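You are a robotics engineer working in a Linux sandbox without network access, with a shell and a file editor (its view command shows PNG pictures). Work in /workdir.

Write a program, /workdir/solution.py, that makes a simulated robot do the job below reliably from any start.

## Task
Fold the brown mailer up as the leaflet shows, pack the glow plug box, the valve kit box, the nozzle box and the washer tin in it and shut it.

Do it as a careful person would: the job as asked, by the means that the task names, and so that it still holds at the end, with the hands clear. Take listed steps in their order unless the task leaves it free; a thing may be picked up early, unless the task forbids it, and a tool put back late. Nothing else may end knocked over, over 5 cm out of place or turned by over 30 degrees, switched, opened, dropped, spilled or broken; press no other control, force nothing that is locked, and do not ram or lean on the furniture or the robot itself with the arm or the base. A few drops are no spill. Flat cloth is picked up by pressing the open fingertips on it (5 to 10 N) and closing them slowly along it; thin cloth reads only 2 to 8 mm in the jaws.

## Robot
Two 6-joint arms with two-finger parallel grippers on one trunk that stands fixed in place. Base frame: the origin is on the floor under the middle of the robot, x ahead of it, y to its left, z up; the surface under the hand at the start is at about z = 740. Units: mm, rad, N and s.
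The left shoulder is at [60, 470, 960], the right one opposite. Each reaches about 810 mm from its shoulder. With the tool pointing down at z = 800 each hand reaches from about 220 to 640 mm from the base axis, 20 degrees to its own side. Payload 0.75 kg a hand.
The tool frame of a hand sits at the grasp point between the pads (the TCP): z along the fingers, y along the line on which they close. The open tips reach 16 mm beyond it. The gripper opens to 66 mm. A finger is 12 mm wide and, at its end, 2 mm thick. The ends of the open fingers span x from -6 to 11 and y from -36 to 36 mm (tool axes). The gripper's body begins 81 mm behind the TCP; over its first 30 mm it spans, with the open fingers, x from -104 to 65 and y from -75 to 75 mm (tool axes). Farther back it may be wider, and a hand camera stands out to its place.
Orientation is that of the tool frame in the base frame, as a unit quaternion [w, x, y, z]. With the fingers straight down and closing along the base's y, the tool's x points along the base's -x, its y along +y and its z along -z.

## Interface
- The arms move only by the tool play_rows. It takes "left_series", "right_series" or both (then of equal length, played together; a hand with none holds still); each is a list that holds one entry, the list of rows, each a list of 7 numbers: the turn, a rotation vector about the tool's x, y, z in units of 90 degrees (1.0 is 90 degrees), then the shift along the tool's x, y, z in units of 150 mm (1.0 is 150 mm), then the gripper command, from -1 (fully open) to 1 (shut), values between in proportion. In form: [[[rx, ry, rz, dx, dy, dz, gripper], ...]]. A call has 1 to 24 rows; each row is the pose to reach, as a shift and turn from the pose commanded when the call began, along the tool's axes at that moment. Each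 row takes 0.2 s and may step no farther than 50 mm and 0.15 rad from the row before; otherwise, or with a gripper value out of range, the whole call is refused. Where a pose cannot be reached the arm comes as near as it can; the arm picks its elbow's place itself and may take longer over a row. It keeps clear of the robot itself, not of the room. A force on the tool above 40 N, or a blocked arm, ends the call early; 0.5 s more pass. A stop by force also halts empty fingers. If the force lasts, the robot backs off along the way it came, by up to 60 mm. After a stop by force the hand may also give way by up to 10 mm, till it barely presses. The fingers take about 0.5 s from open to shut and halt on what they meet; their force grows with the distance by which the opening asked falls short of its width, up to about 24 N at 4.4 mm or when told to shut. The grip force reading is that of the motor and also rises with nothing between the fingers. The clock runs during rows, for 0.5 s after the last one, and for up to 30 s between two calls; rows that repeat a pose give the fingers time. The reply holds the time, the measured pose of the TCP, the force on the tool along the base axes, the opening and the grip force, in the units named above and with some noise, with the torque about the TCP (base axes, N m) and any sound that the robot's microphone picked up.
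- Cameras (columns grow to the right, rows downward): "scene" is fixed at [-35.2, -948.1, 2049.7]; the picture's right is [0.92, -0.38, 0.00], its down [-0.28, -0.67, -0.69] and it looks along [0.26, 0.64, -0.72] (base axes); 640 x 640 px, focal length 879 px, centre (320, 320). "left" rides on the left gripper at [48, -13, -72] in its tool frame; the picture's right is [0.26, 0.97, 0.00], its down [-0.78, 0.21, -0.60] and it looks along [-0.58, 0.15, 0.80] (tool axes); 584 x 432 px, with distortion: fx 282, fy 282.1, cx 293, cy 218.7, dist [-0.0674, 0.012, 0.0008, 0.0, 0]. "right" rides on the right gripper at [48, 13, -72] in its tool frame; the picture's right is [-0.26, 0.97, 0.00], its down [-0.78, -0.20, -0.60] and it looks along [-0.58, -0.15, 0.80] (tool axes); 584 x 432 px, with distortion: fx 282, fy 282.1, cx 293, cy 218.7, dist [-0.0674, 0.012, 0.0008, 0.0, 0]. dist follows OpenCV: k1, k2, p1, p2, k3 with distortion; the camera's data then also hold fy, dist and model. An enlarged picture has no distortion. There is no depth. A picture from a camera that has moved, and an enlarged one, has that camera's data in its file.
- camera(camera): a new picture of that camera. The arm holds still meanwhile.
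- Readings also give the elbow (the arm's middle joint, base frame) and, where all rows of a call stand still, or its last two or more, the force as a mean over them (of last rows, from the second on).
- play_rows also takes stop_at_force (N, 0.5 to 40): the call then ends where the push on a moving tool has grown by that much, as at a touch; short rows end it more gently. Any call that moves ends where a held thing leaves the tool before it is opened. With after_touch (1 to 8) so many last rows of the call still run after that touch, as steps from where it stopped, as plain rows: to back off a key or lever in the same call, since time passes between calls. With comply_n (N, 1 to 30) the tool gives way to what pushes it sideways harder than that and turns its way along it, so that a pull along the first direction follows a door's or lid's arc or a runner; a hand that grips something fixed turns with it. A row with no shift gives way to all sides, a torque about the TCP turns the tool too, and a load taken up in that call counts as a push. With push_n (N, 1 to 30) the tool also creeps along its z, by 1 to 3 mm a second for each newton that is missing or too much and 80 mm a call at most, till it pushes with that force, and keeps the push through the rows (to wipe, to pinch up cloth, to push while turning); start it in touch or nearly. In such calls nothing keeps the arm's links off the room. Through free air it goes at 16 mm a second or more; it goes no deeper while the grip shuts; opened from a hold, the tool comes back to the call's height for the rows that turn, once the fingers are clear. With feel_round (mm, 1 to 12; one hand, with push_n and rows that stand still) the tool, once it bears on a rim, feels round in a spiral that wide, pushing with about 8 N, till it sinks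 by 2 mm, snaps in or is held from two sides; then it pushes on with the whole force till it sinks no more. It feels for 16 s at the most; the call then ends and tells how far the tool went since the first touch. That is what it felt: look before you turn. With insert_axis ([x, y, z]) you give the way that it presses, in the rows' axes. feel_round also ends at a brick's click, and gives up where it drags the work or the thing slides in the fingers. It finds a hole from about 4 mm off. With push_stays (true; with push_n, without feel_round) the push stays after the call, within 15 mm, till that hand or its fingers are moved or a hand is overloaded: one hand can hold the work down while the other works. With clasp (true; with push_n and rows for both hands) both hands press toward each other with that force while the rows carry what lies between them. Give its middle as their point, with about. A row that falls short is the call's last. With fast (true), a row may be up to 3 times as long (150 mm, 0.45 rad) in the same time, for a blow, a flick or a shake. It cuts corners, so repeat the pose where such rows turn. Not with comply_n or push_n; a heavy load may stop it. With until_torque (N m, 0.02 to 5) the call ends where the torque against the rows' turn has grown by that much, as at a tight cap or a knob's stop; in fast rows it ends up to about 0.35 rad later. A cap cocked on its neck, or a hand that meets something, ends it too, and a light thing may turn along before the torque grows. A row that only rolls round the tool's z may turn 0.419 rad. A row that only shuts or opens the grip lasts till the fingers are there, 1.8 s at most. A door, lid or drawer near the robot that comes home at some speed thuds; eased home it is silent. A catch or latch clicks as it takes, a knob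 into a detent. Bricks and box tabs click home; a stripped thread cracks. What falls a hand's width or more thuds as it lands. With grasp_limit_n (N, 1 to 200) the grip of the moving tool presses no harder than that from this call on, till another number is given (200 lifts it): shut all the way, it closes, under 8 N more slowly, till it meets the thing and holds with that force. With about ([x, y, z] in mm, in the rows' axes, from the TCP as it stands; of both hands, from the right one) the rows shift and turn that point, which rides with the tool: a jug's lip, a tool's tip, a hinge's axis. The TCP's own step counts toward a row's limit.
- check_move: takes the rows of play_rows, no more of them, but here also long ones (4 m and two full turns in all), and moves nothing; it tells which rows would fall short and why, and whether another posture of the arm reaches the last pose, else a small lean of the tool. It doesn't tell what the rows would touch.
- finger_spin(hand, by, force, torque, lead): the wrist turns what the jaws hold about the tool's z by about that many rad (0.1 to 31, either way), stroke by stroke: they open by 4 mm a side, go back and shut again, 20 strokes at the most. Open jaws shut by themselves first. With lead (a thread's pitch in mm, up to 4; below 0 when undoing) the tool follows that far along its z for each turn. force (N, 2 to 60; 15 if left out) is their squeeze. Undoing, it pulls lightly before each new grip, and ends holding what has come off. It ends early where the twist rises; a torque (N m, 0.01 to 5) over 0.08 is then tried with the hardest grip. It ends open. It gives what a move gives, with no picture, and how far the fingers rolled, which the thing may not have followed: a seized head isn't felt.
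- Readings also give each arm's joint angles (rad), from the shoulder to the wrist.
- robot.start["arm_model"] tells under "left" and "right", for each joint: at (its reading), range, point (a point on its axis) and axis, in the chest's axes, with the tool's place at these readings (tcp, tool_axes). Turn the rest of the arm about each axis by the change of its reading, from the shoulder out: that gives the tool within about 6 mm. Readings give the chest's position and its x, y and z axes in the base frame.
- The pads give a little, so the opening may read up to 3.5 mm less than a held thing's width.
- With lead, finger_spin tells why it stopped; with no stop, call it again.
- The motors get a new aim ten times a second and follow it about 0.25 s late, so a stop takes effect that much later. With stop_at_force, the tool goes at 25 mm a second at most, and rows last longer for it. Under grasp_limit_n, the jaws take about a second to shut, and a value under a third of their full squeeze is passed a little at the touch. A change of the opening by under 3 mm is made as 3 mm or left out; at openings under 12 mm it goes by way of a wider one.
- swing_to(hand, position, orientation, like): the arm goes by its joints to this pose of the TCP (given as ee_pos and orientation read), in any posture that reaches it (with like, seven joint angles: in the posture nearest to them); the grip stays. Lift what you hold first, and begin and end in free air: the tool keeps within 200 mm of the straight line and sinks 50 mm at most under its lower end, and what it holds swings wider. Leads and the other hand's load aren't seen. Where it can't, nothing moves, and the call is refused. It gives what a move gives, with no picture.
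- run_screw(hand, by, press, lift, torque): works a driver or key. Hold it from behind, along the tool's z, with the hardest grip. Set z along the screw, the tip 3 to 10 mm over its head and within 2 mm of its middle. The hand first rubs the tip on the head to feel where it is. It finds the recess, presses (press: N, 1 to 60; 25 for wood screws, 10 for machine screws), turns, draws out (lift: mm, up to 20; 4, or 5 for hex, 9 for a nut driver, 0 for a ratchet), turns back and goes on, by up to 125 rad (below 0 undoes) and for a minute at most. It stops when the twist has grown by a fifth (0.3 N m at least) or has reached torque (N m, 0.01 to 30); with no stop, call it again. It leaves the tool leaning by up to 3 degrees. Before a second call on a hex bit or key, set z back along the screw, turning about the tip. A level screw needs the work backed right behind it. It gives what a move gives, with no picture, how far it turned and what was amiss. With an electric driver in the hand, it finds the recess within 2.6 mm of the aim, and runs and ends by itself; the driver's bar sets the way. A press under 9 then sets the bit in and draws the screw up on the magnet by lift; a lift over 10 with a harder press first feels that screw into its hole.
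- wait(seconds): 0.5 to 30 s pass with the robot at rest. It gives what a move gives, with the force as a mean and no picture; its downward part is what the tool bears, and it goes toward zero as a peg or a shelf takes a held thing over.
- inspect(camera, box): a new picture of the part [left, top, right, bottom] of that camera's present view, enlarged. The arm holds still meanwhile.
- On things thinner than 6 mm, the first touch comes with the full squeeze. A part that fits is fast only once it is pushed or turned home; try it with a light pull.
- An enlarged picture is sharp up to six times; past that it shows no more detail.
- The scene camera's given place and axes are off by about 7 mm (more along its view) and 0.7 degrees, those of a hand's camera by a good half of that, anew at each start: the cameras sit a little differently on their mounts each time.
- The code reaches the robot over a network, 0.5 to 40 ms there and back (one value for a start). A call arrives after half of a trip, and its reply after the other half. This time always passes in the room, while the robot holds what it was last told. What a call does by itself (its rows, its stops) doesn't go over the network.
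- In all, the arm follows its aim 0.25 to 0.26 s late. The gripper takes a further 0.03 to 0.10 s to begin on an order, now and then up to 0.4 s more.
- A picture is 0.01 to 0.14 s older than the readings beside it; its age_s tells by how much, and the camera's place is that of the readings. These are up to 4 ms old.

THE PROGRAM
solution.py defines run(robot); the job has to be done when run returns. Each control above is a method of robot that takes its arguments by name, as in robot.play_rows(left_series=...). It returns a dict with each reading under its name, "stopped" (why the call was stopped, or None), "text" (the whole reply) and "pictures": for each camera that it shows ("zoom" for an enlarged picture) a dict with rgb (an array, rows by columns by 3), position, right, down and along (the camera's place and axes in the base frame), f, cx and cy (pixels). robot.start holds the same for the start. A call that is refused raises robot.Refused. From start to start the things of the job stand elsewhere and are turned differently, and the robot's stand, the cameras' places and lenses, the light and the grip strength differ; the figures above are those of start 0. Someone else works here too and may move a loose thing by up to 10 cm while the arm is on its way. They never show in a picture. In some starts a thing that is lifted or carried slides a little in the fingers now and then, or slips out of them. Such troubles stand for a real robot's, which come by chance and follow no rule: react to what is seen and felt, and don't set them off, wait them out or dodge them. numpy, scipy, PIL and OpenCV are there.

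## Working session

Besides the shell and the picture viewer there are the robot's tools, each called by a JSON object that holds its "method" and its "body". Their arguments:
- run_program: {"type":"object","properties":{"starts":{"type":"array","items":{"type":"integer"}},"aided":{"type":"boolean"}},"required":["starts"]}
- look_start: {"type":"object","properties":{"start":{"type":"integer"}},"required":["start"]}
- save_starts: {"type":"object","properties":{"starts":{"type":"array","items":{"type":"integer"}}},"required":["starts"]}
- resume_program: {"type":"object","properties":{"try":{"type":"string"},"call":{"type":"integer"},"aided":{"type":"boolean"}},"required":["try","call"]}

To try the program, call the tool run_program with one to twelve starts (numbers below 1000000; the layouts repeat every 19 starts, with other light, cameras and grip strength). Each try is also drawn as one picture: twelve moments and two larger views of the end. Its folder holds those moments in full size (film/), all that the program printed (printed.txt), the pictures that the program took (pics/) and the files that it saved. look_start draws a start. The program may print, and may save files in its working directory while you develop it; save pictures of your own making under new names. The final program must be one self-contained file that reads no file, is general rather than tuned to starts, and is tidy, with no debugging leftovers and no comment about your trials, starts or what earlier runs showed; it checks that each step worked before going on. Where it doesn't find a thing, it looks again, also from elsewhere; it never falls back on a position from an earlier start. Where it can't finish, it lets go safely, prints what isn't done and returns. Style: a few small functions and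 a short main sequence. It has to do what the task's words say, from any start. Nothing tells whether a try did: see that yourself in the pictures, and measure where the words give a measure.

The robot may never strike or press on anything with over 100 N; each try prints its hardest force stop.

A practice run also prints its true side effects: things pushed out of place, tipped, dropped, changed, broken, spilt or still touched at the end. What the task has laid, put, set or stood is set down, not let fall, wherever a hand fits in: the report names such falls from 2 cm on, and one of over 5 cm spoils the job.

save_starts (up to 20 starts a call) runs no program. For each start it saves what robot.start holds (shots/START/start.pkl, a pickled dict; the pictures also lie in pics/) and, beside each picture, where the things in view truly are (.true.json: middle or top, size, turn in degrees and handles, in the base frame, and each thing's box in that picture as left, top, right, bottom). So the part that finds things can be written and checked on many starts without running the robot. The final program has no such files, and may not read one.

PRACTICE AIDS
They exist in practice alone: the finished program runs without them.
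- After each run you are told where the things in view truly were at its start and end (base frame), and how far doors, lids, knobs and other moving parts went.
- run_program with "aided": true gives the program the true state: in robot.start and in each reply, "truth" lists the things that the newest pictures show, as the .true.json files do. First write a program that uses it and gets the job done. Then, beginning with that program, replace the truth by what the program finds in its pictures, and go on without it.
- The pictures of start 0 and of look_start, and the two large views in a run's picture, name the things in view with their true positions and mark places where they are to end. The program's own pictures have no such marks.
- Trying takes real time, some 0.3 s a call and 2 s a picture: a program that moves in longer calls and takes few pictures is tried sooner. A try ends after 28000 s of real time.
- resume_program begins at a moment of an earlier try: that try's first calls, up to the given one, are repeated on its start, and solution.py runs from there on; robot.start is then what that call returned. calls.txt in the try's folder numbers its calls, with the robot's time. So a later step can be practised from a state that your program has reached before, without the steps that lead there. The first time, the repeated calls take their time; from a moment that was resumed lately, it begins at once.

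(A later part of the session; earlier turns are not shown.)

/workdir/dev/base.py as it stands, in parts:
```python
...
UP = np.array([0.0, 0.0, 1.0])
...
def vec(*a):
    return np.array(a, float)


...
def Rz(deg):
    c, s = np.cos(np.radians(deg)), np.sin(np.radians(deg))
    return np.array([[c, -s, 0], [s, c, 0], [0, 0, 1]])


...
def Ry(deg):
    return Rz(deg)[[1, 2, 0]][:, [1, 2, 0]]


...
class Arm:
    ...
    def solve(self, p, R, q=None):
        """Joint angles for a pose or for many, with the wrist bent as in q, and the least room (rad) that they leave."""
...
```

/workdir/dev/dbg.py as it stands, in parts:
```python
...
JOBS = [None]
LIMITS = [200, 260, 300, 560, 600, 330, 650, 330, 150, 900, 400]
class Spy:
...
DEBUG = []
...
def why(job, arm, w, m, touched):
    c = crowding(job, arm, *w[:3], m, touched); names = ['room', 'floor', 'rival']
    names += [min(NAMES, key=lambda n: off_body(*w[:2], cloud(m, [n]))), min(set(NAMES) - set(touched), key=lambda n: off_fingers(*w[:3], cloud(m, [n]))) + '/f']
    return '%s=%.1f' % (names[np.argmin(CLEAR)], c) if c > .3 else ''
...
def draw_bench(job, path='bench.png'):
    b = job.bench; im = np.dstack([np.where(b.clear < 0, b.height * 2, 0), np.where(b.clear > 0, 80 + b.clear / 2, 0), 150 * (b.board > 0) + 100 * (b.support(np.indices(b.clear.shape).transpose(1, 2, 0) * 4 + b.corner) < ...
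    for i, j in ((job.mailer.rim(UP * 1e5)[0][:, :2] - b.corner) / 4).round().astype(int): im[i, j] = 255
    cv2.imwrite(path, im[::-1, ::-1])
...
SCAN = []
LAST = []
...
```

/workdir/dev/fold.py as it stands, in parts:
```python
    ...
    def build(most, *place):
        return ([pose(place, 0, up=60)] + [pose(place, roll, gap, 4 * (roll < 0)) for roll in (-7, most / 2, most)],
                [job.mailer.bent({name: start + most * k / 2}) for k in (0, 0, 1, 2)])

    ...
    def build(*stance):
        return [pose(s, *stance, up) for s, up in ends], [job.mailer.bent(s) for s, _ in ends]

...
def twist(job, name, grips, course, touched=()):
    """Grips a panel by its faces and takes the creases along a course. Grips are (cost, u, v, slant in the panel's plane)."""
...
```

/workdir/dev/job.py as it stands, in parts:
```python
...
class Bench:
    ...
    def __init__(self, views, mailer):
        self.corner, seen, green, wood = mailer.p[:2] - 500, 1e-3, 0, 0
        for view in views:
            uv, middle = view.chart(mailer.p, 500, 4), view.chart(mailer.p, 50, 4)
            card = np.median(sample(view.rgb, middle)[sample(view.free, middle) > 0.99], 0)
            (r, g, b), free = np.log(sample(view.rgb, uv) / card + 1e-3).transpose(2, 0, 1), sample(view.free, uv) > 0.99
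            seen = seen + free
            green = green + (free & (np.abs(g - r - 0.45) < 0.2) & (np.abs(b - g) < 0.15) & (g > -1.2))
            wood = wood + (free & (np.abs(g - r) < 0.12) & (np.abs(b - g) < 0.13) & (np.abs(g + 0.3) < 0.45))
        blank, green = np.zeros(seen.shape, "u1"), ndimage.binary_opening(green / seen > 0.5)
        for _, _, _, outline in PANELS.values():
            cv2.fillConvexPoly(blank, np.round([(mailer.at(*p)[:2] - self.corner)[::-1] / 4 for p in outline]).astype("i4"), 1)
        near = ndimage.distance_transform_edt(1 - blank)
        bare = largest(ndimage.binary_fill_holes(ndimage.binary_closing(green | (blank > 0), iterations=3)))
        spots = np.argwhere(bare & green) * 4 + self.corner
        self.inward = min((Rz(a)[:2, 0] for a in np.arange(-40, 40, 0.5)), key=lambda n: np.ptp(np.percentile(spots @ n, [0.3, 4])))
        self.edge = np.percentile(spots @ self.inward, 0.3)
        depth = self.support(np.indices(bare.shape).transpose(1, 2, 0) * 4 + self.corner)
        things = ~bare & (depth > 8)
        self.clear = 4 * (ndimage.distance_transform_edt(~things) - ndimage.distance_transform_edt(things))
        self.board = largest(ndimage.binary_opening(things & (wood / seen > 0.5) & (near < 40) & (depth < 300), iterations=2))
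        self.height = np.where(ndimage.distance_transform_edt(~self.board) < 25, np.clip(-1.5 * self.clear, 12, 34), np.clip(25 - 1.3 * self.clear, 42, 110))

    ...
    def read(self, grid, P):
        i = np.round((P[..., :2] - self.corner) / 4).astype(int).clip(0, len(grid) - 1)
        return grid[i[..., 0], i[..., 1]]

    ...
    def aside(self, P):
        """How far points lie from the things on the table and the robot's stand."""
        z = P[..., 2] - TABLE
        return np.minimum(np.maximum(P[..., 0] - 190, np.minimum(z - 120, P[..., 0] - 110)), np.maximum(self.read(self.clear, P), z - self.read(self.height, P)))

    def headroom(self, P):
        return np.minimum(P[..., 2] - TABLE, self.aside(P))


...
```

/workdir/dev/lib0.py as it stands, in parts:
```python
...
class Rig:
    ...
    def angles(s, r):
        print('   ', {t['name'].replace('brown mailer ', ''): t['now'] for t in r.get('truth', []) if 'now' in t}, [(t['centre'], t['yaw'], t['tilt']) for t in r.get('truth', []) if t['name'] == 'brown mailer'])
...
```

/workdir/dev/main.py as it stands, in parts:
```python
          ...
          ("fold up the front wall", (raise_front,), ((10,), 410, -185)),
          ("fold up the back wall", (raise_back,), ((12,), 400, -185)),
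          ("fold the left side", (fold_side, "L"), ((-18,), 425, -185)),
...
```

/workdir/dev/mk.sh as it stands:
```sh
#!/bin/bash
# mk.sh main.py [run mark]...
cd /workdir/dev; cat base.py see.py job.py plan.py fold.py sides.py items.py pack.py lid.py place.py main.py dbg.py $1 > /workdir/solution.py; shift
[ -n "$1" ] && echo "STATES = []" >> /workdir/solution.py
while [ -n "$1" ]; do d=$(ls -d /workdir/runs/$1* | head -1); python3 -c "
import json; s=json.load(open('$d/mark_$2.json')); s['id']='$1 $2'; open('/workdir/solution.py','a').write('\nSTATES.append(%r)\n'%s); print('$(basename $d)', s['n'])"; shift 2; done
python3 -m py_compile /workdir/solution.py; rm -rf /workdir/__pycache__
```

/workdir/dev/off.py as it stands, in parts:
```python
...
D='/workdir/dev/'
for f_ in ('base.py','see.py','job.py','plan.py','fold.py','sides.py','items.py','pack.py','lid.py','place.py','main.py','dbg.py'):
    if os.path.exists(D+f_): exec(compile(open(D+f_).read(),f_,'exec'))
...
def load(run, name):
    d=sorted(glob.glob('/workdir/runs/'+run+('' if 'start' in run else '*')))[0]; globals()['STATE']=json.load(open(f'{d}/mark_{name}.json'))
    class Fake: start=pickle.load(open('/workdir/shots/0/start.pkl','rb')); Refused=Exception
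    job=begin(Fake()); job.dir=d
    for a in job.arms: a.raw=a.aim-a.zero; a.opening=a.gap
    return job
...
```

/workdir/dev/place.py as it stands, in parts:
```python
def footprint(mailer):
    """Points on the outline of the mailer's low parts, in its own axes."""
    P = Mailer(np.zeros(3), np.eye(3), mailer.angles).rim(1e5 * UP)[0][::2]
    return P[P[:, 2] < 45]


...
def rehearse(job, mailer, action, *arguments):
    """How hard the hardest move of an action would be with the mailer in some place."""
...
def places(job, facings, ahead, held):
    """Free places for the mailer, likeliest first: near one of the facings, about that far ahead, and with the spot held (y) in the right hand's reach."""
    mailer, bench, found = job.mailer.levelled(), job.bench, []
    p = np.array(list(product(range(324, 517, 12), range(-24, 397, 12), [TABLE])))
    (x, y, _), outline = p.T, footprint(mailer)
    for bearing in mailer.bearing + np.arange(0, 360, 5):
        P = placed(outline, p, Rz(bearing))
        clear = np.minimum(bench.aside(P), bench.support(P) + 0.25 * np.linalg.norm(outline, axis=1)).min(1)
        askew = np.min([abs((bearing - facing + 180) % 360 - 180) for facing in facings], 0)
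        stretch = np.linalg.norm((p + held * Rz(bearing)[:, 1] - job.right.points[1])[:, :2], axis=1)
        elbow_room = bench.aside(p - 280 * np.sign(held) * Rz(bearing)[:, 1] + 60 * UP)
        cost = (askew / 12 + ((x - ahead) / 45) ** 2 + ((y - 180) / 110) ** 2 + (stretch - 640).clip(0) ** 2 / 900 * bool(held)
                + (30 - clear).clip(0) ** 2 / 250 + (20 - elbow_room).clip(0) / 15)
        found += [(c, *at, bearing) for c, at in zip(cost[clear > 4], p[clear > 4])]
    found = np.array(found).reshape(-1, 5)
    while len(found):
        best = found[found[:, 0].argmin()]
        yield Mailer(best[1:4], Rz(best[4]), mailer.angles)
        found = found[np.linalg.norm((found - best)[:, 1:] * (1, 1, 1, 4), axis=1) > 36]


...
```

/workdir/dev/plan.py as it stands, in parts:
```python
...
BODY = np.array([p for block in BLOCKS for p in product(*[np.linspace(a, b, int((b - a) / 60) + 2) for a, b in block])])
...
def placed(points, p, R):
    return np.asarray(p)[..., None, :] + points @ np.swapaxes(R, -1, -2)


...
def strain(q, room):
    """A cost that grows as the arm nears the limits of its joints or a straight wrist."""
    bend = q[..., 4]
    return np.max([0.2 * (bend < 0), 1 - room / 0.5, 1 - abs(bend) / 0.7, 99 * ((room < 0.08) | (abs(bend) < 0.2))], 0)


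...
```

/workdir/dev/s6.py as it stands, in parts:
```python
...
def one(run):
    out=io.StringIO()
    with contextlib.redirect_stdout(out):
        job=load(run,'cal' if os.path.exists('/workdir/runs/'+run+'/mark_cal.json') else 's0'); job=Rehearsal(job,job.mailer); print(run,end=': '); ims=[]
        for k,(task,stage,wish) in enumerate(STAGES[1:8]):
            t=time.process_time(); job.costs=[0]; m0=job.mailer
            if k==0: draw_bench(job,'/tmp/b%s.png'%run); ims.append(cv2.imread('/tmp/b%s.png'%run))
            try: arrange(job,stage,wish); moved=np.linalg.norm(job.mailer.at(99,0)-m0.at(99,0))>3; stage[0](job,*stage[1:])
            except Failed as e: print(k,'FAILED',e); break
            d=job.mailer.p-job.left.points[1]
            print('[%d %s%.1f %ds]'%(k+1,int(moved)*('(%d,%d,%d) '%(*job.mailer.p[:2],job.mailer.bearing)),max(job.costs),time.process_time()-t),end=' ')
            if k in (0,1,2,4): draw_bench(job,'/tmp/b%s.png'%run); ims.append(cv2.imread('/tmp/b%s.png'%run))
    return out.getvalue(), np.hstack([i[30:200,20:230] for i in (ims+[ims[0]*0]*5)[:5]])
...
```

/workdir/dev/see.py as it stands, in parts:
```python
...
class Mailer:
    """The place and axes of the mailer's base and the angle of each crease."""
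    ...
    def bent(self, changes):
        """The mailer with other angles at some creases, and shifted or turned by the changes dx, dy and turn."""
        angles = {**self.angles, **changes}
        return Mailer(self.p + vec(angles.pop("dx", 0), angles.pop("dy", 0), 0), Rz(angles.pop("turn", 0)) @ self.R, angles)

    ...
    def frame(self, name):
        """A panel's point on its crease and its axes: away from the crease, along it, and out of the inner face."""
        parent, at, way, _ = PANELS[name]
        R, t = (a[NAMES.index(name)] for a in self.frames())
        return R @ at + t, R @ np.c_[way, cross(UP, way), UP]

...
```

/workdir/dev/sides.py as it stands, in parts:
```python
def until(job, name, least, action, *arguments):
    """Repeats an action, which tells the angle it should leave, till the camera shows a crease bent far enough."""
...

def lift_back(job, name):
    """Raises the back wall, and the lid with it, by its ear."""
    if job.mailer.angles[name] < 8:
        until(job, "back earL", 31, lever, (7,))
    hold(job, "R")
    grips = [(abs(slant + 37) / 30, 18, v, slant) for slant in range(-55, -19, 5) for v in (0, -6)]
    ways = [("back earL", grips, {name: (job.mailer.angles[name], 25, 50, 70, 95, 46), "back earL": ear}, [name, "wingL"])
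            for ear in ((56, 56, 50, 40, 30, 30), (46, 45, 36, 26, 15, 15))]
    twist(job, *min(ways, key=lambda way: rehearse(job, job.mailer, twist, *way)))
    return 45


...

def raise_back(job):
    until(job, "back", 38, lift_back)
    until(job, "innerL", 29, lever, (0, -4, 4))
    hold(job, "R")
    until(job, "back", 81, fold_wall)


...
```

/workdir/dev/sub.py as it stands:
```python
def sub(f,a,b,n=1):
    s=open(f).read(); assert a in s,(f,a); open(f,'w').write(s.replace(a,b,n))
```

```bash
cd /workdir/dev && cat > s13.py <<'E'
exec(open('/workdir/dev/off.py').read())
def gp(first,name,angles,u,v,slant,flip):
    p,R=first.bent(angles).frame(name); axes=R@Rz(slant)@Ry(-90)@Rz(90*flip); return p+R@vec(u,v,0),axes
for run,x,y,b in (('069_start5',384,48,16),):
    j=load(run,'cal'); m=Mailer(vec(x,y,740),Rz(b)).bent({'front':84,'back earL':36}); j.mailer=m; arm=j.left
    for flip in (1,-1):
      for slant in (-50,-35,-20):
        print('flip',flip,'slant',slant)
        for back,ear in ((0,62),(25,58),(50,50),(70,40),(82,35),(95,30)):
            st={'back':back,'back earL':ear}; p,R=gp(m,'back earL',st,18,-3,slant,flip); P=placed(BODY,p,R); h=j.bench.headroom(P); k=h.argmin()
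            print('  ',back,ear,round(h[k]),P[k]-(0,0,740),BODY[k],arm.solve(p,R)[0][3:],arm.solve(p,R,-np.ones(6))[0][3:],why(j,arm,(p,R,0),m.bent(st),['back earL','back','wingL']))
print(arm.limits)
E
time python3 s13.py; sed -n 1,75p see.py
```

```text
flip 1 slant -50
   0 62 -8 [589.3 223.5  -8.1] [-115.   24. -112.] [0.8 1.7 0.2] [-2.4 -1.7 -2.9] room=11.2
   25 58 16 [480.3 267.2  57.8] [-22.  75. -88.] [0.7 1.2 0. ] [-2.5 -1.2 -3.1] flap=1.8
   50 50 39 [420.5 270.4  81.4] [ 17.  75. -88.] [ 0.7  0.6 -0.2] [-2.5 -0.6  2.9] flap=1.5
   70 40 42 [409.5 268.9  84.3] [ 17.  75. -88.] [ 1.   0.2 -0.8] [-2.2 -0.2  2.4] flap=1.2
   82 35 45 [333.2 256.3  84.1] [  61.   25. -108.] [ 2.3  0.1 -2.2] [-0.8 -0.1  0.9] flap=1.1
   95 30 43 [325.8 258.8  72.8] [  61.   25. -108.] [-2.9  0.3  2.9] [ 0.2 -0.3 -0.2] flap=1.0
flip 1 slant -35
   0 62 8 [479.4 275.7  34.7] [-22.  75. -88.] [0.7 1.3 0.2] [-2.4 -1.3 -3. ] room=2.4
   25 58 25 [459.3 272.1  67.5] [-22.  75. -88.] [ 0.7  0.8 -0. ] [-2.4 -0.8  3.1] 
   50 50 30 [399.1 272.5  72.2] [ 17.  75. -88.] [ 1.1  0.3 -0.7] [-2.  -0.3  2.5] 
   70 40 26 [393.2 274.   68.2] [ 17.  75. -88.] [ 2.7  0.3 -2.5] [-0.4 -0.3  0.6] 
   82 35 27 [389.8 273.1  68.8] [ 17.  75. -88.] [ 3.1  0.5 -3. ] [-0.1 -0.5  0.2] 
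   95 30 26 [302. 217.  26.] [ 61. -25. -87.] [-3.1  0.8  3. ] [ 0.1 -0.8 -0.1] 
flip 1 slant -20
   0 62 11 [460.4 277.9  48.6] [-22.  75. -88.] [0.8 1.  0.1] [-2.4 -1.  -3. ] room=1.5
   25 58 25 [397.6 270.4  66.8] [ 17.  75. -88.] [ 0.9  0.4 -0.2] [-2.2 -0.4  3. ] 
   50 50 24 [380.3 271.6  58.3] [ 17.  75. -88.] [ 2.9  0.3 -2.3] [-0.3 -0.3  0.8] 
   70 40 20 [380.5 275.7  48.6] [ 17.  75. -88.] [ 3.1  0.8 -2.8] [-0.  -0.8  0.3] 
   82 35 5 [193.  303.8 125.1] [  25.  -30. -265.] [-3.1  1.  -3. ] [ 0.  -1.   0.1] room=3.5
   95 30 -6 [184.3 317.   86. ] [  25.  -30. -265.] [-3.1  1.3  3.1] [ 0.  -1.3 -0.1] room=9.5
flip -1 slant -50
   0 62 -6 [508.6 284.8  36. ] [  17.  -75. -115.] [ 0.8  1.7 -2.9] [-2.4 -1.7  0.2] room=9.7
   25 58 17 [475.7 268.   59.4] [ 17. -75. -88.] [ 0.7  1.2 -3.1] [-2.5 -1.2  0. ] wingL=1.2
   50 50 39 [415.7 271.6  80.8] [-22. -75. -88.] [0.7 0.6 2.9] [-2.5 -0.6 -0.2] wingL=2.8
   70 40 40 [405.4 270.8  82.1] [-22. -75. -88.] [1.  0.2 2.3] [-2.1 -0.2 -0.8] wingL=4.1
   82 35 43 [398.6 268.5  84.7] [-22. -75. -88.] [2.4 0.1 0.8] [-0.7 -0.1 -2.4] wingL=5.4
   95 30 36 [263.  254.9  35.6] [-115.   24. -112.] [-3.   0.3 -0.2] [ 0.2 -0.3  2.9] wingL=6.2
flip -1 slant -35
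   0 62 8 [475.1 275.9  37.2] [ 17. -75. -88.] [ 0.7  1.3 -3. ] [-2.4 -1.3  0.1] room=2.4
   25 58 26 [454.3 272.2  68. ] [ 17. -75. -88.] [0.7 0.8 3.1] [-2.4 -0.8 -0.1] 
   50 50 28 [394.5 273.1  70.5] [-22. -75. -88.] [1.2 0.3 2.4] [-1.9 -0.3 -0.7] 
   70 40 23 [389.6 275.2  65. ] [-22. -75. -88.] [2.8 0.4 0.6] [-0.4 -0.4 -2.5] 
   82 35 15 [290.7 278.9  14.8] [-115.  -24. -112.] [3.1 0.6 0.2] [-0.1 -0.6 -3. ] room=0.6
   95 30 -6 [268.3 254.3  -5.9] [-115.   24. -112.] [-3.1  0.8 -0.1] [ 0.  -0.8  3. ] room=9.6
flip -1 slant -20
   0 62 12 [455.6 277.4  50.1] [ 17. -75. -88.] [ 0.8  0.9 -3. ] [-2.4 -0.9  0.1] room=1.2
   25 58 25 [392.7 270.   66.2] [-22. -75. -88.] [0.9 0.4 2.9] [-2.2 -0.4 -0.2] 
   50 50 24 [376.1 271.5  55.5] [-22. -75. -88.] [2.9 0.3 0.8] [-0.3 -0.3 -2.3] 
   70 40 -5 [282.3 258.1  -4.5] [-115.  -24. -112.] [3.1 0.8 0.3] [-0.  -0.8 -2.8] room=8.7
   82 35 -26 [295.5 269.1 -25.6] [-115.  -24. -112.] [-3.1  1.   0.1] [ 0. -1. -3.] room=16.0
   95 30 -45 [281.  246.1 -45. ] [-115.   24. -112.] [-3.1  1.3 -0.1] [ 0.  -1.3  3.1] room=16.0
[[-3.1  3.1]
 [-1.8  1.2]
 [ 0.   3.1]
 [-3.1  3.1]
 [-1.8  2.2]
 [-3.1  3.1]]


def panels():
    """The blank's panels: parent, a point on the crease, the way from the crease to the far edge, and the outline."""
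    def both(half):
        return half + [(x, -y) for x, y in half[::-1]]

    found = {"base": (None, (0, 0), (1, 0), both([(-54, 93), (54, 93)])),
             "front": ("base", (-54, 0), (-1, 0), both([(-112, 11), (-112, 91), (-54, 91)])),
             "back": ("base", (54, 0), (1, 0), both([(54, 91), (112, 91)])),
             "lid": ("back", (112, 0), (1, 0), both([(112, 83), (217, 83)])),
             "flap": ("lid", (217, 0), (1, 0), both([(217, 78), (250, 78), (263, 73), (268.5, 60)]))}
    ear = [(57, 90), (57, 141.5), (94, 141.5), (108, 116), (109.5, 90)]
    for s, side in ((1, "L"), (-1, "R")):
        for name, parent, x, y, outline in (
                ("front ear", "front", -83, 90, [(-x, y) for x, y in ear]), ("back ear", "back", 83, 90, ear),
                ("wing", "lid", 175, 82, [(113, 82), (121, 101), (132, 113), (145, 124), (158, 132), (193, 132), (209.5, 82)]),
                ("outer", "base", 0, 93, [(-55.5, 93), (-55.5, 151), (55.5, 151), (55.5, 93)]),
                ("top", "outer" + side, 0, 151, [(-55.5, 151), (-52, 158), (52, 158), (55.5, 151)]),
                ("inner", "top" + side, 0, 158, [(-51.5, 158), (-49, 216.5), (49, 216.5), (51.5, 158)])):
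            found[name + side] = (parent, (x, s * y), (0, s), [(x, s * y) for x, y in outline])
    return {name: (parent, vec(*at, 1.5), vec(*way, 0), cv2.convexHull(np.array(outline, "f4"))[:, 0].astype(float))
            for name, (parent, at, way, outline) in found.items()}


def rims(step=4):
    """Points along every panel's outline, with the outward direction and the panel's number."""
    rows = []
    for k, (_, _, _, outline) in enumerate(PANELS.values()):
        for a, b in zip(outline, np.roll(outline, -1, 0)):
            length = np.linalg.norm(b - a)
            t, n = (b - a) / length, max(1, int((length - 3) / step))
            rows += [(*(a + t * (1.5 + f * (length - 3))), 1.5, t[1], -t[0], 0, k) for f in (np.arange(n) + 0.5) / n]
    rows = np.array(rows)
    x, y = np.abs(rows[:, :2]).T
    rows = rows[~((rows[:, 0] < -111) & (y < 13) | (y > 216) & (x > 15) & (x < 41))]
    return rows[:, :3], rows[:, 3:6], rows[:, 6].astype(int)


PANELS = panels()
NAMES = list(PANELS)
RIM, RIM_OUT, RIM_PANEL = rims()


def width(name):
    """How far a panel reaches from its crease."""
    _, at, way, outline = PANELS[name]
    return ((outline - at[:2]) @ way[:2]).max()


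class Mailer:
    """The place and axes of the mailer's base and the angle of each crease."""

    def __init__(self, p, R, angles=None):
        self.p, self.R, self.angles = p, R, dict(angles or dict.fromkeys(NAMES, 0.0))

    @property
    def bearing(self):
        return np.degrees(np.arctan2(self.R[1, 0], self.R[0, 0]))

    def at(self, x, y, z=0.0):
        return self.p + self.R @ vec(x, y, z)

    def levelled(self):
        return Mailer(vec(*self.p[:2], TABLE), Rz(self.bearing), self.angles)

    def bent(self, changes):
        """The mailer with other angles at some creases, and shifted or turned by the changes dx, dy and turn."""
        angles = {**self.angles, **changes}
        return Mailer(self.p + vec(angles.pop("dx", 0), angles.pop("dy", 0), 0), Rz(angles.pop("turn", 0)) @ self.R, angles)

    def frames(self):
        """For each panel the turn and shift that take it from the flat blank into the room."""
        found = {"base": (self.R, self.at(0, 0))}
        folds = turn([cross(way, UP) * np.radians(self.angles[name]) for name, (_, _, way, _) in PANELS.items()])
real	0m0.806s
user	0m0.789s
sys	0m0.016s
```

```bash
cd /workdir/dev && for s in 12 5; do python3 -c "
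import json,glob
for t in json.load(open(glob.glob('/workdir/shots/$s/pics/*scene*.true.json')[0])):
    if isinstance(t,dict) and 'now' not in t: print({k:v for k,v in t.items() if k in ('name','centre','top','size','yaw')})
" 2>&1 | cut -c1-200; done; grep -v "brown mailer " /workdir/runs/069_start12/*.txt | grep -i "tray\|board" | head; python3 - <<'E'
exec(open('/workdir/dev/off.py').read())
j=load('069_start12','cal'); j.mailer=Mailer(vec(408,288,740),Rz(0)); draw_bench(j,'/tmp/b.png'); a=cv2.resize(cv2.imread('/tmp/b.png')[50:200,50:230],None,fx=4,fy=4,interpolation=cv2.INTER_NEAREST)
b=cv2.imread(glob.glob('/workdir/shots/12/pics/*scene.png')[0]); b=cv2.resize(b[150:450,120:420],(600,600),interpolation=cv2.INTER_CUBIC)
cv2.imwrite('/workdir/pics/m.png',np.hstack([a,b]))
E
```

```text
(no output)
```

View /workdir/pics/m.png

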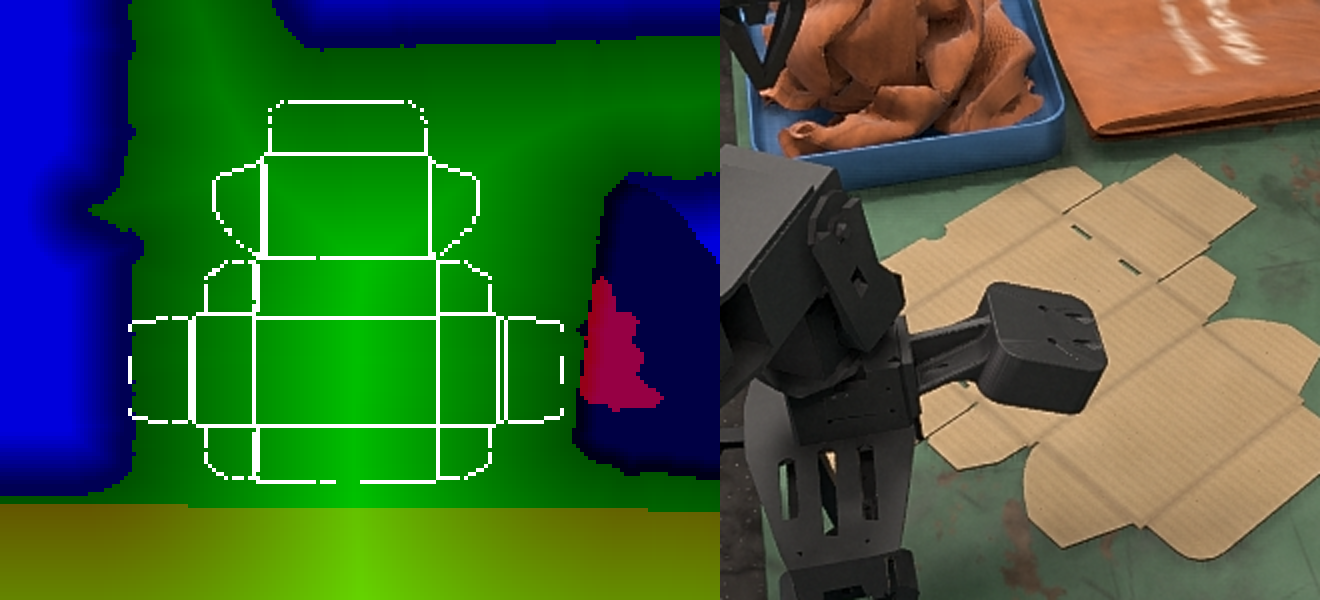

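```bash
cd /workdir/dev && cat sub.py && python3 - <<'E'
from sub import sub
sub('sides.py','''    grips = [(abs(slant + 37) / 30, 18, v, slant) for slant in range(-55, -19, 5) for v in (0, -6)]
    ways = [("back earL", grips, {name: (job.mailer.angles[name], 25, 50, 70, 95, 46), "back earL": ear}, [name, "wingL"])
            for ear in ((56, 56, 50, 40, 30, 30), (46, 45, 36, 26, 15, 15))]
    twist(job, *min(ways, key=lambda way: rehearse(job, job.mailer, twist, *way)))
    return 45
''','''    grips, ways = [(abs(slant + 37) / 30, 18, -3, slant) for slant in range(-55, -19, 6)], []
    for first, middle, last in ((60, 50, 30), (60, 40, 15), (68, 58, 42), (48, 36, 15), (68, 66, 30), (68, 42, 42), (68, 28, 10), (68, 66, 55)):
        ear = first, (2 * first + middle) / 3, middle, (middle + last) / 2, last, last
        way = "back earL", grips, {name: (job.mailer.angles[name], 25, 50, 70, 95, 46), "back earL": ear}, [name, "wingL"]
        ways.append((rehearse(job, job.mailer, twist, *way), way)); LAST.append((first, middle, last, round(ways[-1][0], 1)))
        if ways[-1][0] < 2:
            break
    twist(job, *min(ways, key=lambda w: w[0])[1])
    return 45
''')
sub('sides.py','def lift_back(job, name):','def heave(job, name):')
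sub('sides.py','''def raise_back(job):
    until(job, "back", 38, lift_back)
''','''def lift_back(job):
    until(job, "back", 38, heave)


def raise_back(job):
''')
sub('main.py','''          ("fold up the back wall",''','''          ("lift the back wall", (lift_back,), ((12,), 400, -185)),
          ("fold up the back wall",''')
sub('dbg.py','LIMITS = [200, 260, 300, 560,','LIMITS = [200, 260, 300, 360, 400,')
sub('place.py','range(-24, 397, 12)','range(-24, 397, 6)')
sub('place.py','cost[clear > 4], p[clear > 4]','cost[clear > 0], p[clear > 0]')
sub('job.py','things = ~bare & (depth > 8)','things = ndimage.binary_opening(~bare & (depth > 8), iterations=2)')
sub('s6.py','STAGES[1:8]','STAGES[1:9]')
sub('s6.py','k in (0,1,2,4)','k in (1,2,3,4)')
E
cat > s12.py <<'E'
exec(open('/workdir/dev/off.py').read())
from multiprocessing import Pool
def one(a):
    run,x,y,b=a
    j=load(run,'cal'); m=Mailer(vec(x,y,740),Rz(b)).bent({'front':84,'back earL':36}); j.mailer=m; s='%s %d %d %d: '%a; LAST[:]=[]
    s+='clr %d  %.1f '%( j.bench.aside(placed(footprint(m),m.p,m.R)).min(), rehearse(j,m,lift_back)) + str(np.array(SCAN)) + str(np.array([l[3] for l in LAST]))
    return s
with Pool(2) as P:
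    for s in P.imap(one,[('069_start5',x,y,b) for x in (384,420) for y in (24,48) for b in (5,16,26)]+[('069_start12',x,y,b) for x in (372,408) for y in (279,) for b in (-20,-10,0,10)]): print(s,flush=True)
E
time python3 s12.py
```

```text
def sub(f,a,b,n=1):
    s=open(f).read(); assert a in s,(f,a); open(f,'w').write(s.replace(a,b,n))
069_start5 384 24 5: clr 20  3.5 [0.6 3.5][inf 3.5 inf 3.9 inf inf inf inf]
069_start5 384 24 16: clr 26  3.5 [0.5 3.5][inf inf inf inf inf inf 3.5 inf]
069_start5 384 24 26: clr 41  inf [0.5][inf inf inf inf inf inf inf inf]
069_start5 384 48 5: clr 24  inf [0.4][inf inf inf inf inf inf inf inf]
069_start5 384 48 16: clr 28  inf [0.3][inf inf inf inf inf inf inf inf]
069_start5 384 48 26: clr 32  inf [0.6][inf inf inf inf inf inf inf inf]
069_start5 420 24 5: clr 20  inf [0.5][inf inf inf inf inf inf inf inf]
069_start5 420 24 16: clr 23  inf [0.5][inf inf inf inf inf inf inf inf]
069_start5 420 24 26: clr 32  inf [0.7][inf inf inf inf inf inf inf inf]
069_start5 420 48 5: clr 20  inf [0.3][inf inf inf inf inf inf inf inf]
069_start5 420 48 16: clr 24  inf [0.5][inf inf inf inf inf inf inf inf]
069_start5 420 48 26: clr 28  inf [0.7][inf inf inf inf inf inf inf inf]
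069_start12 372 279 -20: clr -4  inf [0.6][inf inf inf inf inf inf inf inf]
069_start12 372 279 -10: clr -4  4.9 [0.8 4.9][5.  5.  inf inf 4.9 inf 4.9 inf]
069_start12 372 279 0: clr 4  5.2 [1.2 5.2][inf inf 5.2 inf inf 5.2 inf inf]
069_start12 372 279 10: clr -4  inf [1.5][inf inf inf inf inf inf inf inf]
069_start12 408 279 -20: clr 4  inf [0.7][inf inf inf inf inf inf inf inf]
069_start12 408 279 -10: clr 4  inf [1.1][inf inf inf inf inf inf inf inf]
069_start12 408 279 0: clr 4  5.3 [1.3 5.3][inf inf 5.3 inf inf 5.3 inf inf]
069_start12 408 279 10: clr 4  inf [1.9][inf inf inf inf inf inf inf inf]
real	0m10.768s
user	0m20.316s
sys	0m0.108s
```

```bash
cd /workdir/dev && cat > s13.py <<'E'
exec(open('/workdir/dev/off.py').read())
for run,x,y,b in (('069_start5',384,6,12),('069_start12',372,279,-5),('069_start12',408,279,0)):
    j=load(run,'cal'); m=Mailer(vec(x,y,740),Rz(b)).bent({'front':84,'back earL':36}); DEBUG[:]=['loud']; print(run,x,y,b)
    def explain(job, arm, build, options, touched):
        if len(options)<3: return
        ways,ms=build(*options[0]); out=[]
        for w,m_ in zip(ways,ms):
            P=placed(BODY,*w[:2]); h=job.bench.headroom(P); k=h.argmin(); y_=why(job,arm,w,m_,touched); s=min(strain(*arm.solve(*w[:2],np.full(6,b_))) for b_ in (1,-1))
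            out.append('%.1f '%s+y_+(' %s %s'%((P[k]-(0,0,740)).round(),BODY[k]) if 'room' in y_ else ''))
        print('    ','|'.join(out))
    print(rehearse(j,m,lift_back),SCAN,WHY)
E
time python3 s13.py | grep -v "6 None"
```

```text
069_start5 384 6 12
choose 0.55 [15, -90, 180]
choose 1.68 [18, -3, -37, 1]
gripped 2
choose 1.68 [18, -3, -37, 1]
gripped 2
1.6808973122109099 [np.float64(0.5), np.float64(1.7)] [Failed('the left hand has no way to get there'), 1]
069_start12 372 279 -5
choose 0.98 [30, -120, 0]
choose 5.13 [18, -3, -25, 1]
     0.3 |0.3 |0.2 |0.0 |0.2 |0.0 |0.2 front earL=4.0|0.0 room=2.1 [380. 491.  48.] [  61.   25. -108.]|0.0 room=0.4 [472. 489.  50.] [ 17.  75. -88.]
gripped 2
choose 5.13 [18, -3, -25, 1]
     0.3 |0.3 |0.2 |0.0 |0.0 room=0.4 [468. 490.  52.] [ 17.  75. -88.]|0.0 room=2.1 [381. 491.  49.] [  61.   25. -108.]|0.2 front earL=4.0|0.0 room=2.1 [380. 491.  48.] [  61.   25. -108.]|0.0 room=0.4 [472. 489.  50.] [ 17.  75. -88.]
gripped 2
choose 5.13 [18, -3, -25, 1]
     0.3 |0.3 |0.2 |0.0 |0.2 |0.0 |0.2 front earL=4.0|0.0 room=2.1 [380. 491.  48.] [  61.   25. -108.]|0.0 room=0.4 [472. 489.  50.] [ 17.  75. -88.]
gripped 2
5.131694336225095 [np.float64(1.0), np.float64(5.1)] [Failed('the left hand has no way to get there'), 1]
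069_start12 408 279 0
choose 1.31 [30, -135, 180]
choose 5.27 [18, -3, -25, 1]
     0.4 |0.4 room=0.8 [551. 488.  49.] [-22.  75. -88.]|0.4 |0.0 |0.2 |0.0 |0.2 front earL=4.0|0.0 room=2.4 [398. 491.  48.] [  61.   25. -108.]|0.0 room=2.3 [489. 497.  50.] [ 17.  75. -88.]
gripped 2
choose 5.27 [18, -3, -25, 1]
     0.4 |0.4 room=0.8 [551. 488.  49.] [-22.  75. -88.]|0.4 |0.0 |0.0 room=1.8 [485. 497.  52.] [ 17.  75. -88.]|0.0 room=2.4 [398. 491.  49.] [  61.   25. -108.]|0.2 front earL=4.0|0.0 room=2.4 [398. 491.  48.] [  61.   25. -108.]|0.0 room=2.3 [489. 497.  50.] [ 17.  75. -88.]
gripped 2
choose 5.27 [18, -3, -25, 1]
     0.4 |0.4 room=0.8 [551. 488.  49.] [-22.  75. -88.]|0.4 |0.0 |0.2 |0.0 |0.2 front earL=4.0|0.0 room=2.4 [398. 491.  48.] [  61.   25. -108.]|0.0 room=2.3 [489. 497.  50.] [ 17.  75. -88.]
gripped 2
5.272715302295802 [np.float64(1.3), np.float64(5.3)] [Failed('the left hand has no way to get there'), 1]
real	0m4.560s
user	0m4.497s
sys	0m0.056s
```

```bash
cd /workdir/dev && python3 - <<'E'
from sub import sub
sub('sides.py','''    for first, middle, last in ((60, 50, 30), (60, 40, 15), (68, 58, 42), (48, 36, 15), (68, 66, 30), (68, 42, 42), (68, 28, 10), (68, 66, 55)):
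''','''    for peak, first, middle, last in ((95, 60, 50, 30), (95, 60, 40, 15), (95, 48, 36, 15), (87, 68, 58, 44)):
''')
sub('sides.py','25, 50, 70, 95, 46)','25, 50, 70, peak, 46)')
sub('sides.py','; LAST.append((first, middle, last, round(ways[-1][0], 1)))','')
sub('place.py','p - 280 * np.sign(held) * Rz(bearing)[:, 1] + 60 * UP','p - 265 * np.sign(held) * Rz(bearing)[:, 1] + 45 * UP')
E
time python3 s6.py 069_start5 069_start12 069_start9 069_start0
```

```text
069_start5: [1 (408,48,21) 0.7 3s] [2 0.6 1s] [3 (348,24,6) 4.3 18s] [4 (384,42,16) 1.3 6s] [5 4.8 52s] [6 1.5 0s] [7 (384,12,-178) 1.9 16s] [8 (372,156,-163) 1.9 4s] 
069_start12: [1 0.3 0s] [2 (408,276,-34) 1.0 7s] [3 (396,276,0) 1.7 12s] [4 (336,276,10) 1.7 20s] [5 (444,264,-49) 2.0 25s] [6 (384,240,-34) 2.7 7s] [7 (384,180,170) 0.9 8s] [8 0.5 0s] 
real	1m45.891s
user	2m49.466s
sys	0m18.381s
```

```bash
cd /workdir/dev && cat fk.sh && time ./fk.sh 2>&1 | tail -15; ./mk.sh m20.py; tail -8 /workdir/solution.py
```

```text
#!/bin/bash
cd /workdir/dev; python3 fake.py ${1:-0}; sed -E 's/ +/ /g; s/\[ /[/g' /tmp/fk/log.txt | grep -Ev "^(\{|look|go|cal)" | cut -c1-${2:-260}
pinch 7.1 tips [3.5 -0. 172.6] [41.7 0. 166.1] err [0. 0. 0.] F [0.9 0.2 1. ] T [0.1 0.3 -0.1] op 38.749251083679354 0.1
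pinch 8.4 tips [0.4 -0. 150.9] [39.8 0.1 144.2] err [0. 0. 0.] F [0.9 0.2 1. ] T [0.1 0.3 -0.1] op 39.949659926844085 0.1
pinch 9.7 tips [9.8 0. 133.6] [35.5 0. 130.2] err [0. 0. 0.] F [0.9 0.2 1. ] T [0.1 0.3 -0.1] op 25.928855559111337 0.1
pinch 11.8 tips [-21.7 -0.1 100.8] [1.2 -0. 110.5] err [0. -0. 0.] F [0.9 0.2 1. ] T [0.1 0.3 -0.1] op 24.92885555911133 0.1
pinch 13.1 tips [-29. -0.1 82.7] [-7.9 -0. 96.8] err [0. -0. 0.] F [0.9 0.2 1. ] T [0.1 0.3 -0.1] op 25.426445900802 0.1
pinch 14.4 tips [-37.5 -0.1 63.2] [-14.4 -0. 83.3] err [0. -0. 0.] F [0.9 0.2 1. ] T [0.1 0.3 -0.1] op 30.609896335661603 0.1
pinch 15.7 tips [-65.2 -0.1 58.9] [-14.2 -0. 79.4] err [0. -0. 0.] F [0.9 0.2 1. ] T [0.1 0.3 -0.1] op 54.98432815440412 0.1
pinch 17.0 tips [-78.7 -0.1 57.9] [-16.1 0. 70.9] err [0. -0. 0.] F [0.9 0.2 1. ] T [0.1 0.3 -0.1] op 63.98638011258291 0.1
pinch 18.3 tips [-84. -0.1 61. ] [-18. 0. 61.] err [0. -0. 0.] F [0.9 0.2 1. ] T [0.1 0.3 -0.1] op 66.0 0.1
pinch 19.6 tips [-83.7 -0. 62.1] [-17.7 0. 59.8] err [0. 0. 0.] F [0.9 0.2 1. ] T [0.1 0.3 -0.1] op 66.0 0.1
pinch 20.9 tips [-83.7 -0. 62.1] [-17.7 0. 59.8] err [0. 0. 0.] F [0.9 0.2 1. ] T [0.1 0.3 -0.1] op 66.0 0.1
pinch 22.2 tips [-83.7 -0. 62.1] [-17.7 0. 59.8] err [0. 0. 0.] F [0.9 0.2 1. ] T [0.1 0.3 -0.1] op 66.0 0.1
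@671
gauge lid 87 0.4 None
== mark t 673 27.800000000000004
    a = np.radians(np.cumsum([o, t, i])); L = vec(58, 7, 59)
    show(job, '%s %.1f %.1f %.1f tab %.1f %.1f ears %.0f %.0f' % (tag, o, t, i, 93 + L @ np.cos(a), 1.5 + L @ np.sin(a), f, b))
def run(robot):
    job = begin(robot)
    try: finish(job, globals().get('FIRST', 0))
    except RuntimeError as e:
        if 'overtime' not in str(e): raise
    cam(job, 'scene'); zoom(job, job.mailer.p, 500)
real	0m1.924s
user	0m2.098s
sys	0m0.166s
```

```bash
cd /workdir/dev && time ./fk.sh 2>&1 | grep -E "mark|FAILED|Error|Traceback|Not done|File" | tail -30
```

```text
== mark s0 33 36
== mark s1 55 78.20000000000002
== mark s2 71 122.50000000000001
== mark s3 107 192.50000000000003
== mark s4 142 293.30000000000007
== mark s5 237 495.2
== mark s6 259 547.3000000000005
== mark s7 361 766.4
== mark s8 384 813.7000000000006
FAILED the glow plug box was not found
FAILED the glow plug box was not found
real	1m23.778s
user	1m51.191s
sys	0m10.377s
```

{"method": "run_program", "body": {"starts": [34,35,36,37,38,39,40,43,44,47,50,51], "aided": true}}

```text
start 34: the program ran to its end; ended at 255 s after 131 calls; force stops 0; side effects: none; picture: runs/095_start34/film.png
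truly, at the start (base frame, mm): brown mailer middle [375.0, 359.0, 741.0], turned -67.0 degrees; glow plug box middle [571.0, 43.0, 762.0], turned -77.0 degrees; brown mailer inside top [379.0, 360.0, 743.0], turned -67.0 degrees; valve kit box middle [502.0, 61.0, 761.0], turned -77.0 degrees; nozzle box middle [387.0, 49.0, 762.0], turned -83.0 degrees; washer tin middle [450.0, -21.0, 761.0], turned -80.0 degrees; brown mailer left outer wall middle [326.0, 471.0, 741.0], turned to -0.0 degrees (shut 90.0, open 0.0); brown mailer left back ear middle [405.0, 495.0, 741.0], turned to 0.0 degrees (shut 90.0, open 0.0); brown mailer back wall middle [451.0, 392.0, 741.0], turned to -0.0 degrees (shut 90.0, open 0.0); brown mailer left wall top middle [314.0, 501.0, 741.0], turned to 0.0 degrees (shut 90.0, open 0.0); brown mailer left front ear middle [255.0, 430.0, 741.0], turned to -0.0 degrees (shut 90.0, open 0.0); brown mailer front wall middle [299.0, 326.0, 741.0], turned to 0.0 degrees (shut 90.0, open 0.0); brown mailer left inner wall middle [301.0, 530.0, 741.0], turned to 0.0 degrees (shut 90.0, open 0.0); brown mailer left lid wing middle [486.0, 519.0, 741.0], turned to 0.0 degrees (shut 90.0, open 0.0); brown mailer lid middle [526.0, 424.0, 741.0], turned to -0.0 degrees (shut 90.0, open 0.0); brown mailer right outer wall middle [424.0, 246.0, 741.0], turned to -0.0 degrees (shut 90.0, open 0.0)
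truly, at the end (base frame, mm): brown mailer middle [351.0, 320.0, 742.0], turned -74.0 degrees; glow plug box middle [571.0, 43.0, 762.0], turned -77.0 degrees; brown mailer inside top [355.0, 321.0, 743.0], turned -74.0 degrees; valve kit box middle [502.0, 61.0, 761.0], turned -77.0 degrees; nozzle box middle [387.0, 49.0, 762.0], turned -83.0 degrees; washer tin middle [450.0, -21.0, 761.0], turned -80.0 degrees; brown mailer left front ear middle [246.0, 409.0, 757.0], turned to 0.0 degrees (shut 90.0, open 0.0); brown mailer left outer wall middle [318.0, 438.0, 742.0], turned to 0.0 degrees (shut 90.0, open 0.0); brown mailer left wall top middle [309.0, 469.0, 742.0], turned to 0.0 degrees (shut 90.0, open 0.0); brown mailer left inner wall middle [301.0, 500.0, 742.0], turned to 0.0 degrees (shut 90.0, open 0.0); brown mailer front wall middle [276.0, 299.0, 758.0], turned to 34.8 degrees (shut 90.0, open 0.0); brown mailer left back ear middle [399.0, 451.0, 742.0], turned to 0.0 degrees (shut 90.0, open 0.0); brown mailer back wall middle [431.0, 342.0, 742.0], turned to 0.0 degrees (shut 90.0, open 0.0); brown mailer left lid wing middle [482.0, 463.0, 742.0], turned to 0.0 degrees (shut 90.0, open 0.0); brown mailer right front ear middle [307.0, 190.0, 757.0], turned to 0.0 degrees (shut 90.0, open 0.0); brown mailer lid middle [509.0, 364.0, 742.0], turned to -0.0 degrees (shut 90.0, open 0.0)
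truly, parts that move: brown mailer left outer wall turns from 90 (shut) to 0 (open) degrees: -0 at the start, -0 to 0.2 on the way, 0 at the end; brown mailer left back ear turns from 90 (shut) to 0 (open) degrees: 0 at the start, 0 to 0 on the way, 0 at the end; brown mailer back wall turns from 90 (shut) to 0 (open) degrees: -0 at the start, -0.1 to -0 on the way, 0 at the end; brown mailer left wall top turns from 90 (shut) to 0 (open) degrees: 0 at the start, 0 to 0 on the way, 0 at the end; brown mailer left front ear turns from 90 (shut) to 0 (open) degrees: -0 at the start, -0 to -0 on the way, 0 at the end; brown mailer front wall turns from 90 (shut) to 0 (open) degrees: 0 at the start, 0 to 35.2 on the way, 34.8 at the end; brown mailer left inner wall turns from 90 (shut) to 0 (open) degrees: 0 at the start, 0 to 0 on the way, 0 at the end; brown mailer left lid wing turns from 90 (shut) to 0 (open) degrees: 0 at the start, 0 to 0 on the way, 0 at the end
Not done: fold up the front wall, lift the back wall, fold up the back wall, fold the left side, fold the left wing, fold the right side, fold the right wing, find the things, pack the things, shut the lid. The reason: the right hand has no way to get there.

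start 35: the program ran to its end; ended at 1573 s after 647 calls; force stops 0; side effects: none; picture: runs/095_start35/film.png
truly, at the start (base frame, mm): brown mailer middle [375.0, 135.0, 741.0], turned -88.0 degrees; glow plug box middle [531.0, -235.0, 762.0], turned -81.0 degrees; brown mailer inside top [379.0, 136.0, 743.0], turned -88.0 degrees; valve kit box middle [465.0, -211.0, 761.0], turned -81.0 degrees; nozzle box middle [348.0, -215.0, 762.0], turned -87.0 degrees; washer tin middle [406.0, -290.0, 761.0], turned -84.0 degrees; spares board middle [440.0, -244.0, 746.0], turned -84.0 degrees; blue cloth middle [379.0, -432.0, 758.0], its own corners [[497.0, -393.0, 751.0], [459.0, -474.0, 741.0], [282.0, -423.0, 741.0], [380.0, -341.0, 748.0]], 26% lying open; brown mailer right outer wall middle [380.0, 13.0, 741.0], turned to -0.0 degrees (shut 90.0, open 0.0); brown mailer right front ear middle [298.0, 19.0, 741.0], turned to -0.0 degrees (shut 90.0, open 0.0); brown mailer right wall top middle [381.0, -19.0, 741.0], turned to 0.0 degrees (shut 90.0, open 0.0); brown mailer front wall middle [293.0, 132.0, 741.0], turned to 0.0 degrees (shut 90.0, open 0.0); brown mailer right inner wall middle [382.0, -51.0, 741.0], turned to 0.0 degrees (shut 90.0, open 0.0); brown mailer right back ear middle [461.0, 25.0, 741.0], turned to 0.0 degrees (shut 90.0, open 0.0); brown mailer back wall middle [458.0, 139.0, 741.0], turned to -0.0 degrees (shut 90.0, open 0.0); brown mailer right lid wing middle [544.0, 39.0, 741.0], turned to 0.0 degrees (shut 90.0, open 0.0)
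truly, at the end (base frame, mm): orange t-shirt middle [348.0, 518.0, 783.0], its own corners (two of the hem, then the upper outer ends) [[229.0, 509.0, 749.0], [385.0, 537.0, 745.0], [259.0, 395.0, 756.0], [264.0, 593.0, 749.0]], the middle of its top edge [481.0, 457.0, 746.0], 14% lying open; blue cloth middle [379.0, -432.0, 758.0], its own corners [[497.0, -393.0, 751.0], [459.0, -474.0, 741.0], [282.0, -423.0, 741.0], [380.0, -341.0, 748.0]], 26% lying open; brown mailer left wall top middle [357.0, 263.0, 800.0], turned to 78.4 degrees (shut 90.0, open 0.0); laundry tray middle [355.0, 511.0, 762.0], turned -85.0 degrees; brown mailer left outer wall middle [356.0, 267.0, 771.0], turned to 89.6 degrees (shut 90.0, open 0.0); brown mailer left inner wall middle [358.0, 260.0, 772.0], turned to 100.7 degrees (shut 90.0, open 0.0); brown mailer left lid wing middle [360.0, 255.0, 776.0], turned to 92.4 degrees (shut 90.0, open 0.0); brown mailer lid middle [383.0, 177.0, 797.0], turned to 91.2 degrees (shut 90.0, open 0.0); spares board middle [440.0, -244.0, 746.0], turned -84.0 degrees; brown mailer front wall middle [330.0, 161.0, 770.0], turned to 89.1 degrees (shut 90.0, open 0.0); brown mailer tuck flap middle [333.0, 162.0, 769.0], turned to 88.4 degrees (shut 90.0, open 0.0); brown mailer back wall middle [434.0, 192.0, 771.0], turned to 91.3 degrees (shut 90.0, open 0.0); brown mailer right wall top middle [409.0, 91.0, 800.0], turned to 78.5 degrees (shut 90.0, open 0.0); brown mailer right lid wing middle [406.0, 100.0, 776.0], turned to 92.4 degrees (shut 90.0, open 0.0); brown mailer right inner wall middle [407.0, 94.0, 772.0], turned to 100.6 degrees (shut 90.0, open 0.0); brown mailer right outer wall middle [409.0, 88.0, 771.0], turned to 89.6 degrees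 (shut 90.0, open 0.0)
truly, parts that move: brown mailer right outer wall turns from 90 (shut) to 0 (open) degrees: -0 at the start, -0.8 to 90.5 on the way, 89.6 at the end; brown mailer right front ear turns from 90 (shut) to 0 (open) degrees: -0 at the start, -7.7 to 159.7 on the way, 89.5 at the end; brown mailer right wall top turns from 90 (shut) to 0 (open) degrees: 0 at the start, -1.6 to 80.1 on the way, 78.5 at the end; brown mailer front wall turns from 90 (shut) to 0 (open) degrees: 0 at the start, 0 to 140.1 on the way, 89.1 at the end; brown mailer right inner wall turns from 90 (shut) to 0 (open) degrees: 0 at the start, -0.2 to 101 on the way, 100.6 at the end; brown mailer right back ear turns from 90 (shut) to 0 (open) degrees: 0 at the start, -6.4 to 159.4 on the way, 89.5 at the end; brown mailer back wall turns from 90 (shut) to 0 (open) degrees: -0 at the start, -0 to 138.9 on the way, 91.3 at the end; brown mailer right lid wing turns from 90 (shut) to 0 (open) degrees: 0 at the start, 0 to 165.7 on the way, 92.4 at the end

start 36: the program ran to its end; ended at 274 s after 140 calls; force stops 0; side effects: none; picture: runs/095_start36/film.png
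truly, at the start (base frame, mm): brown mailer middle [371.0, 315.0, 741.0], turned -77.0 degrees; glow plug box middle [539.0, -18.0, 762.0], turned -86.0 degrees; brown mailer inside top [375.0, 315.0, 743.0], turned -77.0 degrees; valve kit box middle [475.0, 11.0, 761.0], turned -86.0 degrees; nozzle box middle [359.0, 18.0, 762.0], turned -92.0 degrees; washer tin middle [410.0, -62.0, 761.0], turned -89.0 degrees; brown mailer left back ear middle [426.0, 443.0, 741.0], turned to 0.0 degrees (shut 90.0, open 0.0); brown mailer back wall middle [452.0, 333.0, 741.0], turned to -0.0 degrees (shut 90.0, open 0.0); brown mailer left lid wing middle [510.0, 451.0, 741.0], turned to 0.0 degrees (shut 90.0, open 0.0); brown mailer left outer wall middle [345.0, 434.0, 741.0], turned to -0.0 degrees (shut 90.0, open 0.0); brown mailer lid middle [532.0, 350.0, 741.0], turned to -0.0 degrees (shut 90.0, open 0.0); brown mailer left wall top middle [338.0, 466.0, 741.0], turned to 0.0 degrees (shut 90.0, open 0.0); brown mailer left inner wall middle [331.0, 497.0, 741.0], turned to 0.0 degrees (shut 90.0, open 0.0); spares board middle [447.0, -19.0, 746.0], turned -89.0 degrees; brown mailer left front ear middle [267.0, 408.0, 741.0], turned to -0.0 degrees (shut 90.0, open 0.0); brown mailer tuck flap middle [608.0, 367.0, 741.0], turned to -0.0 degrees (shut 90.0, open 0.0)
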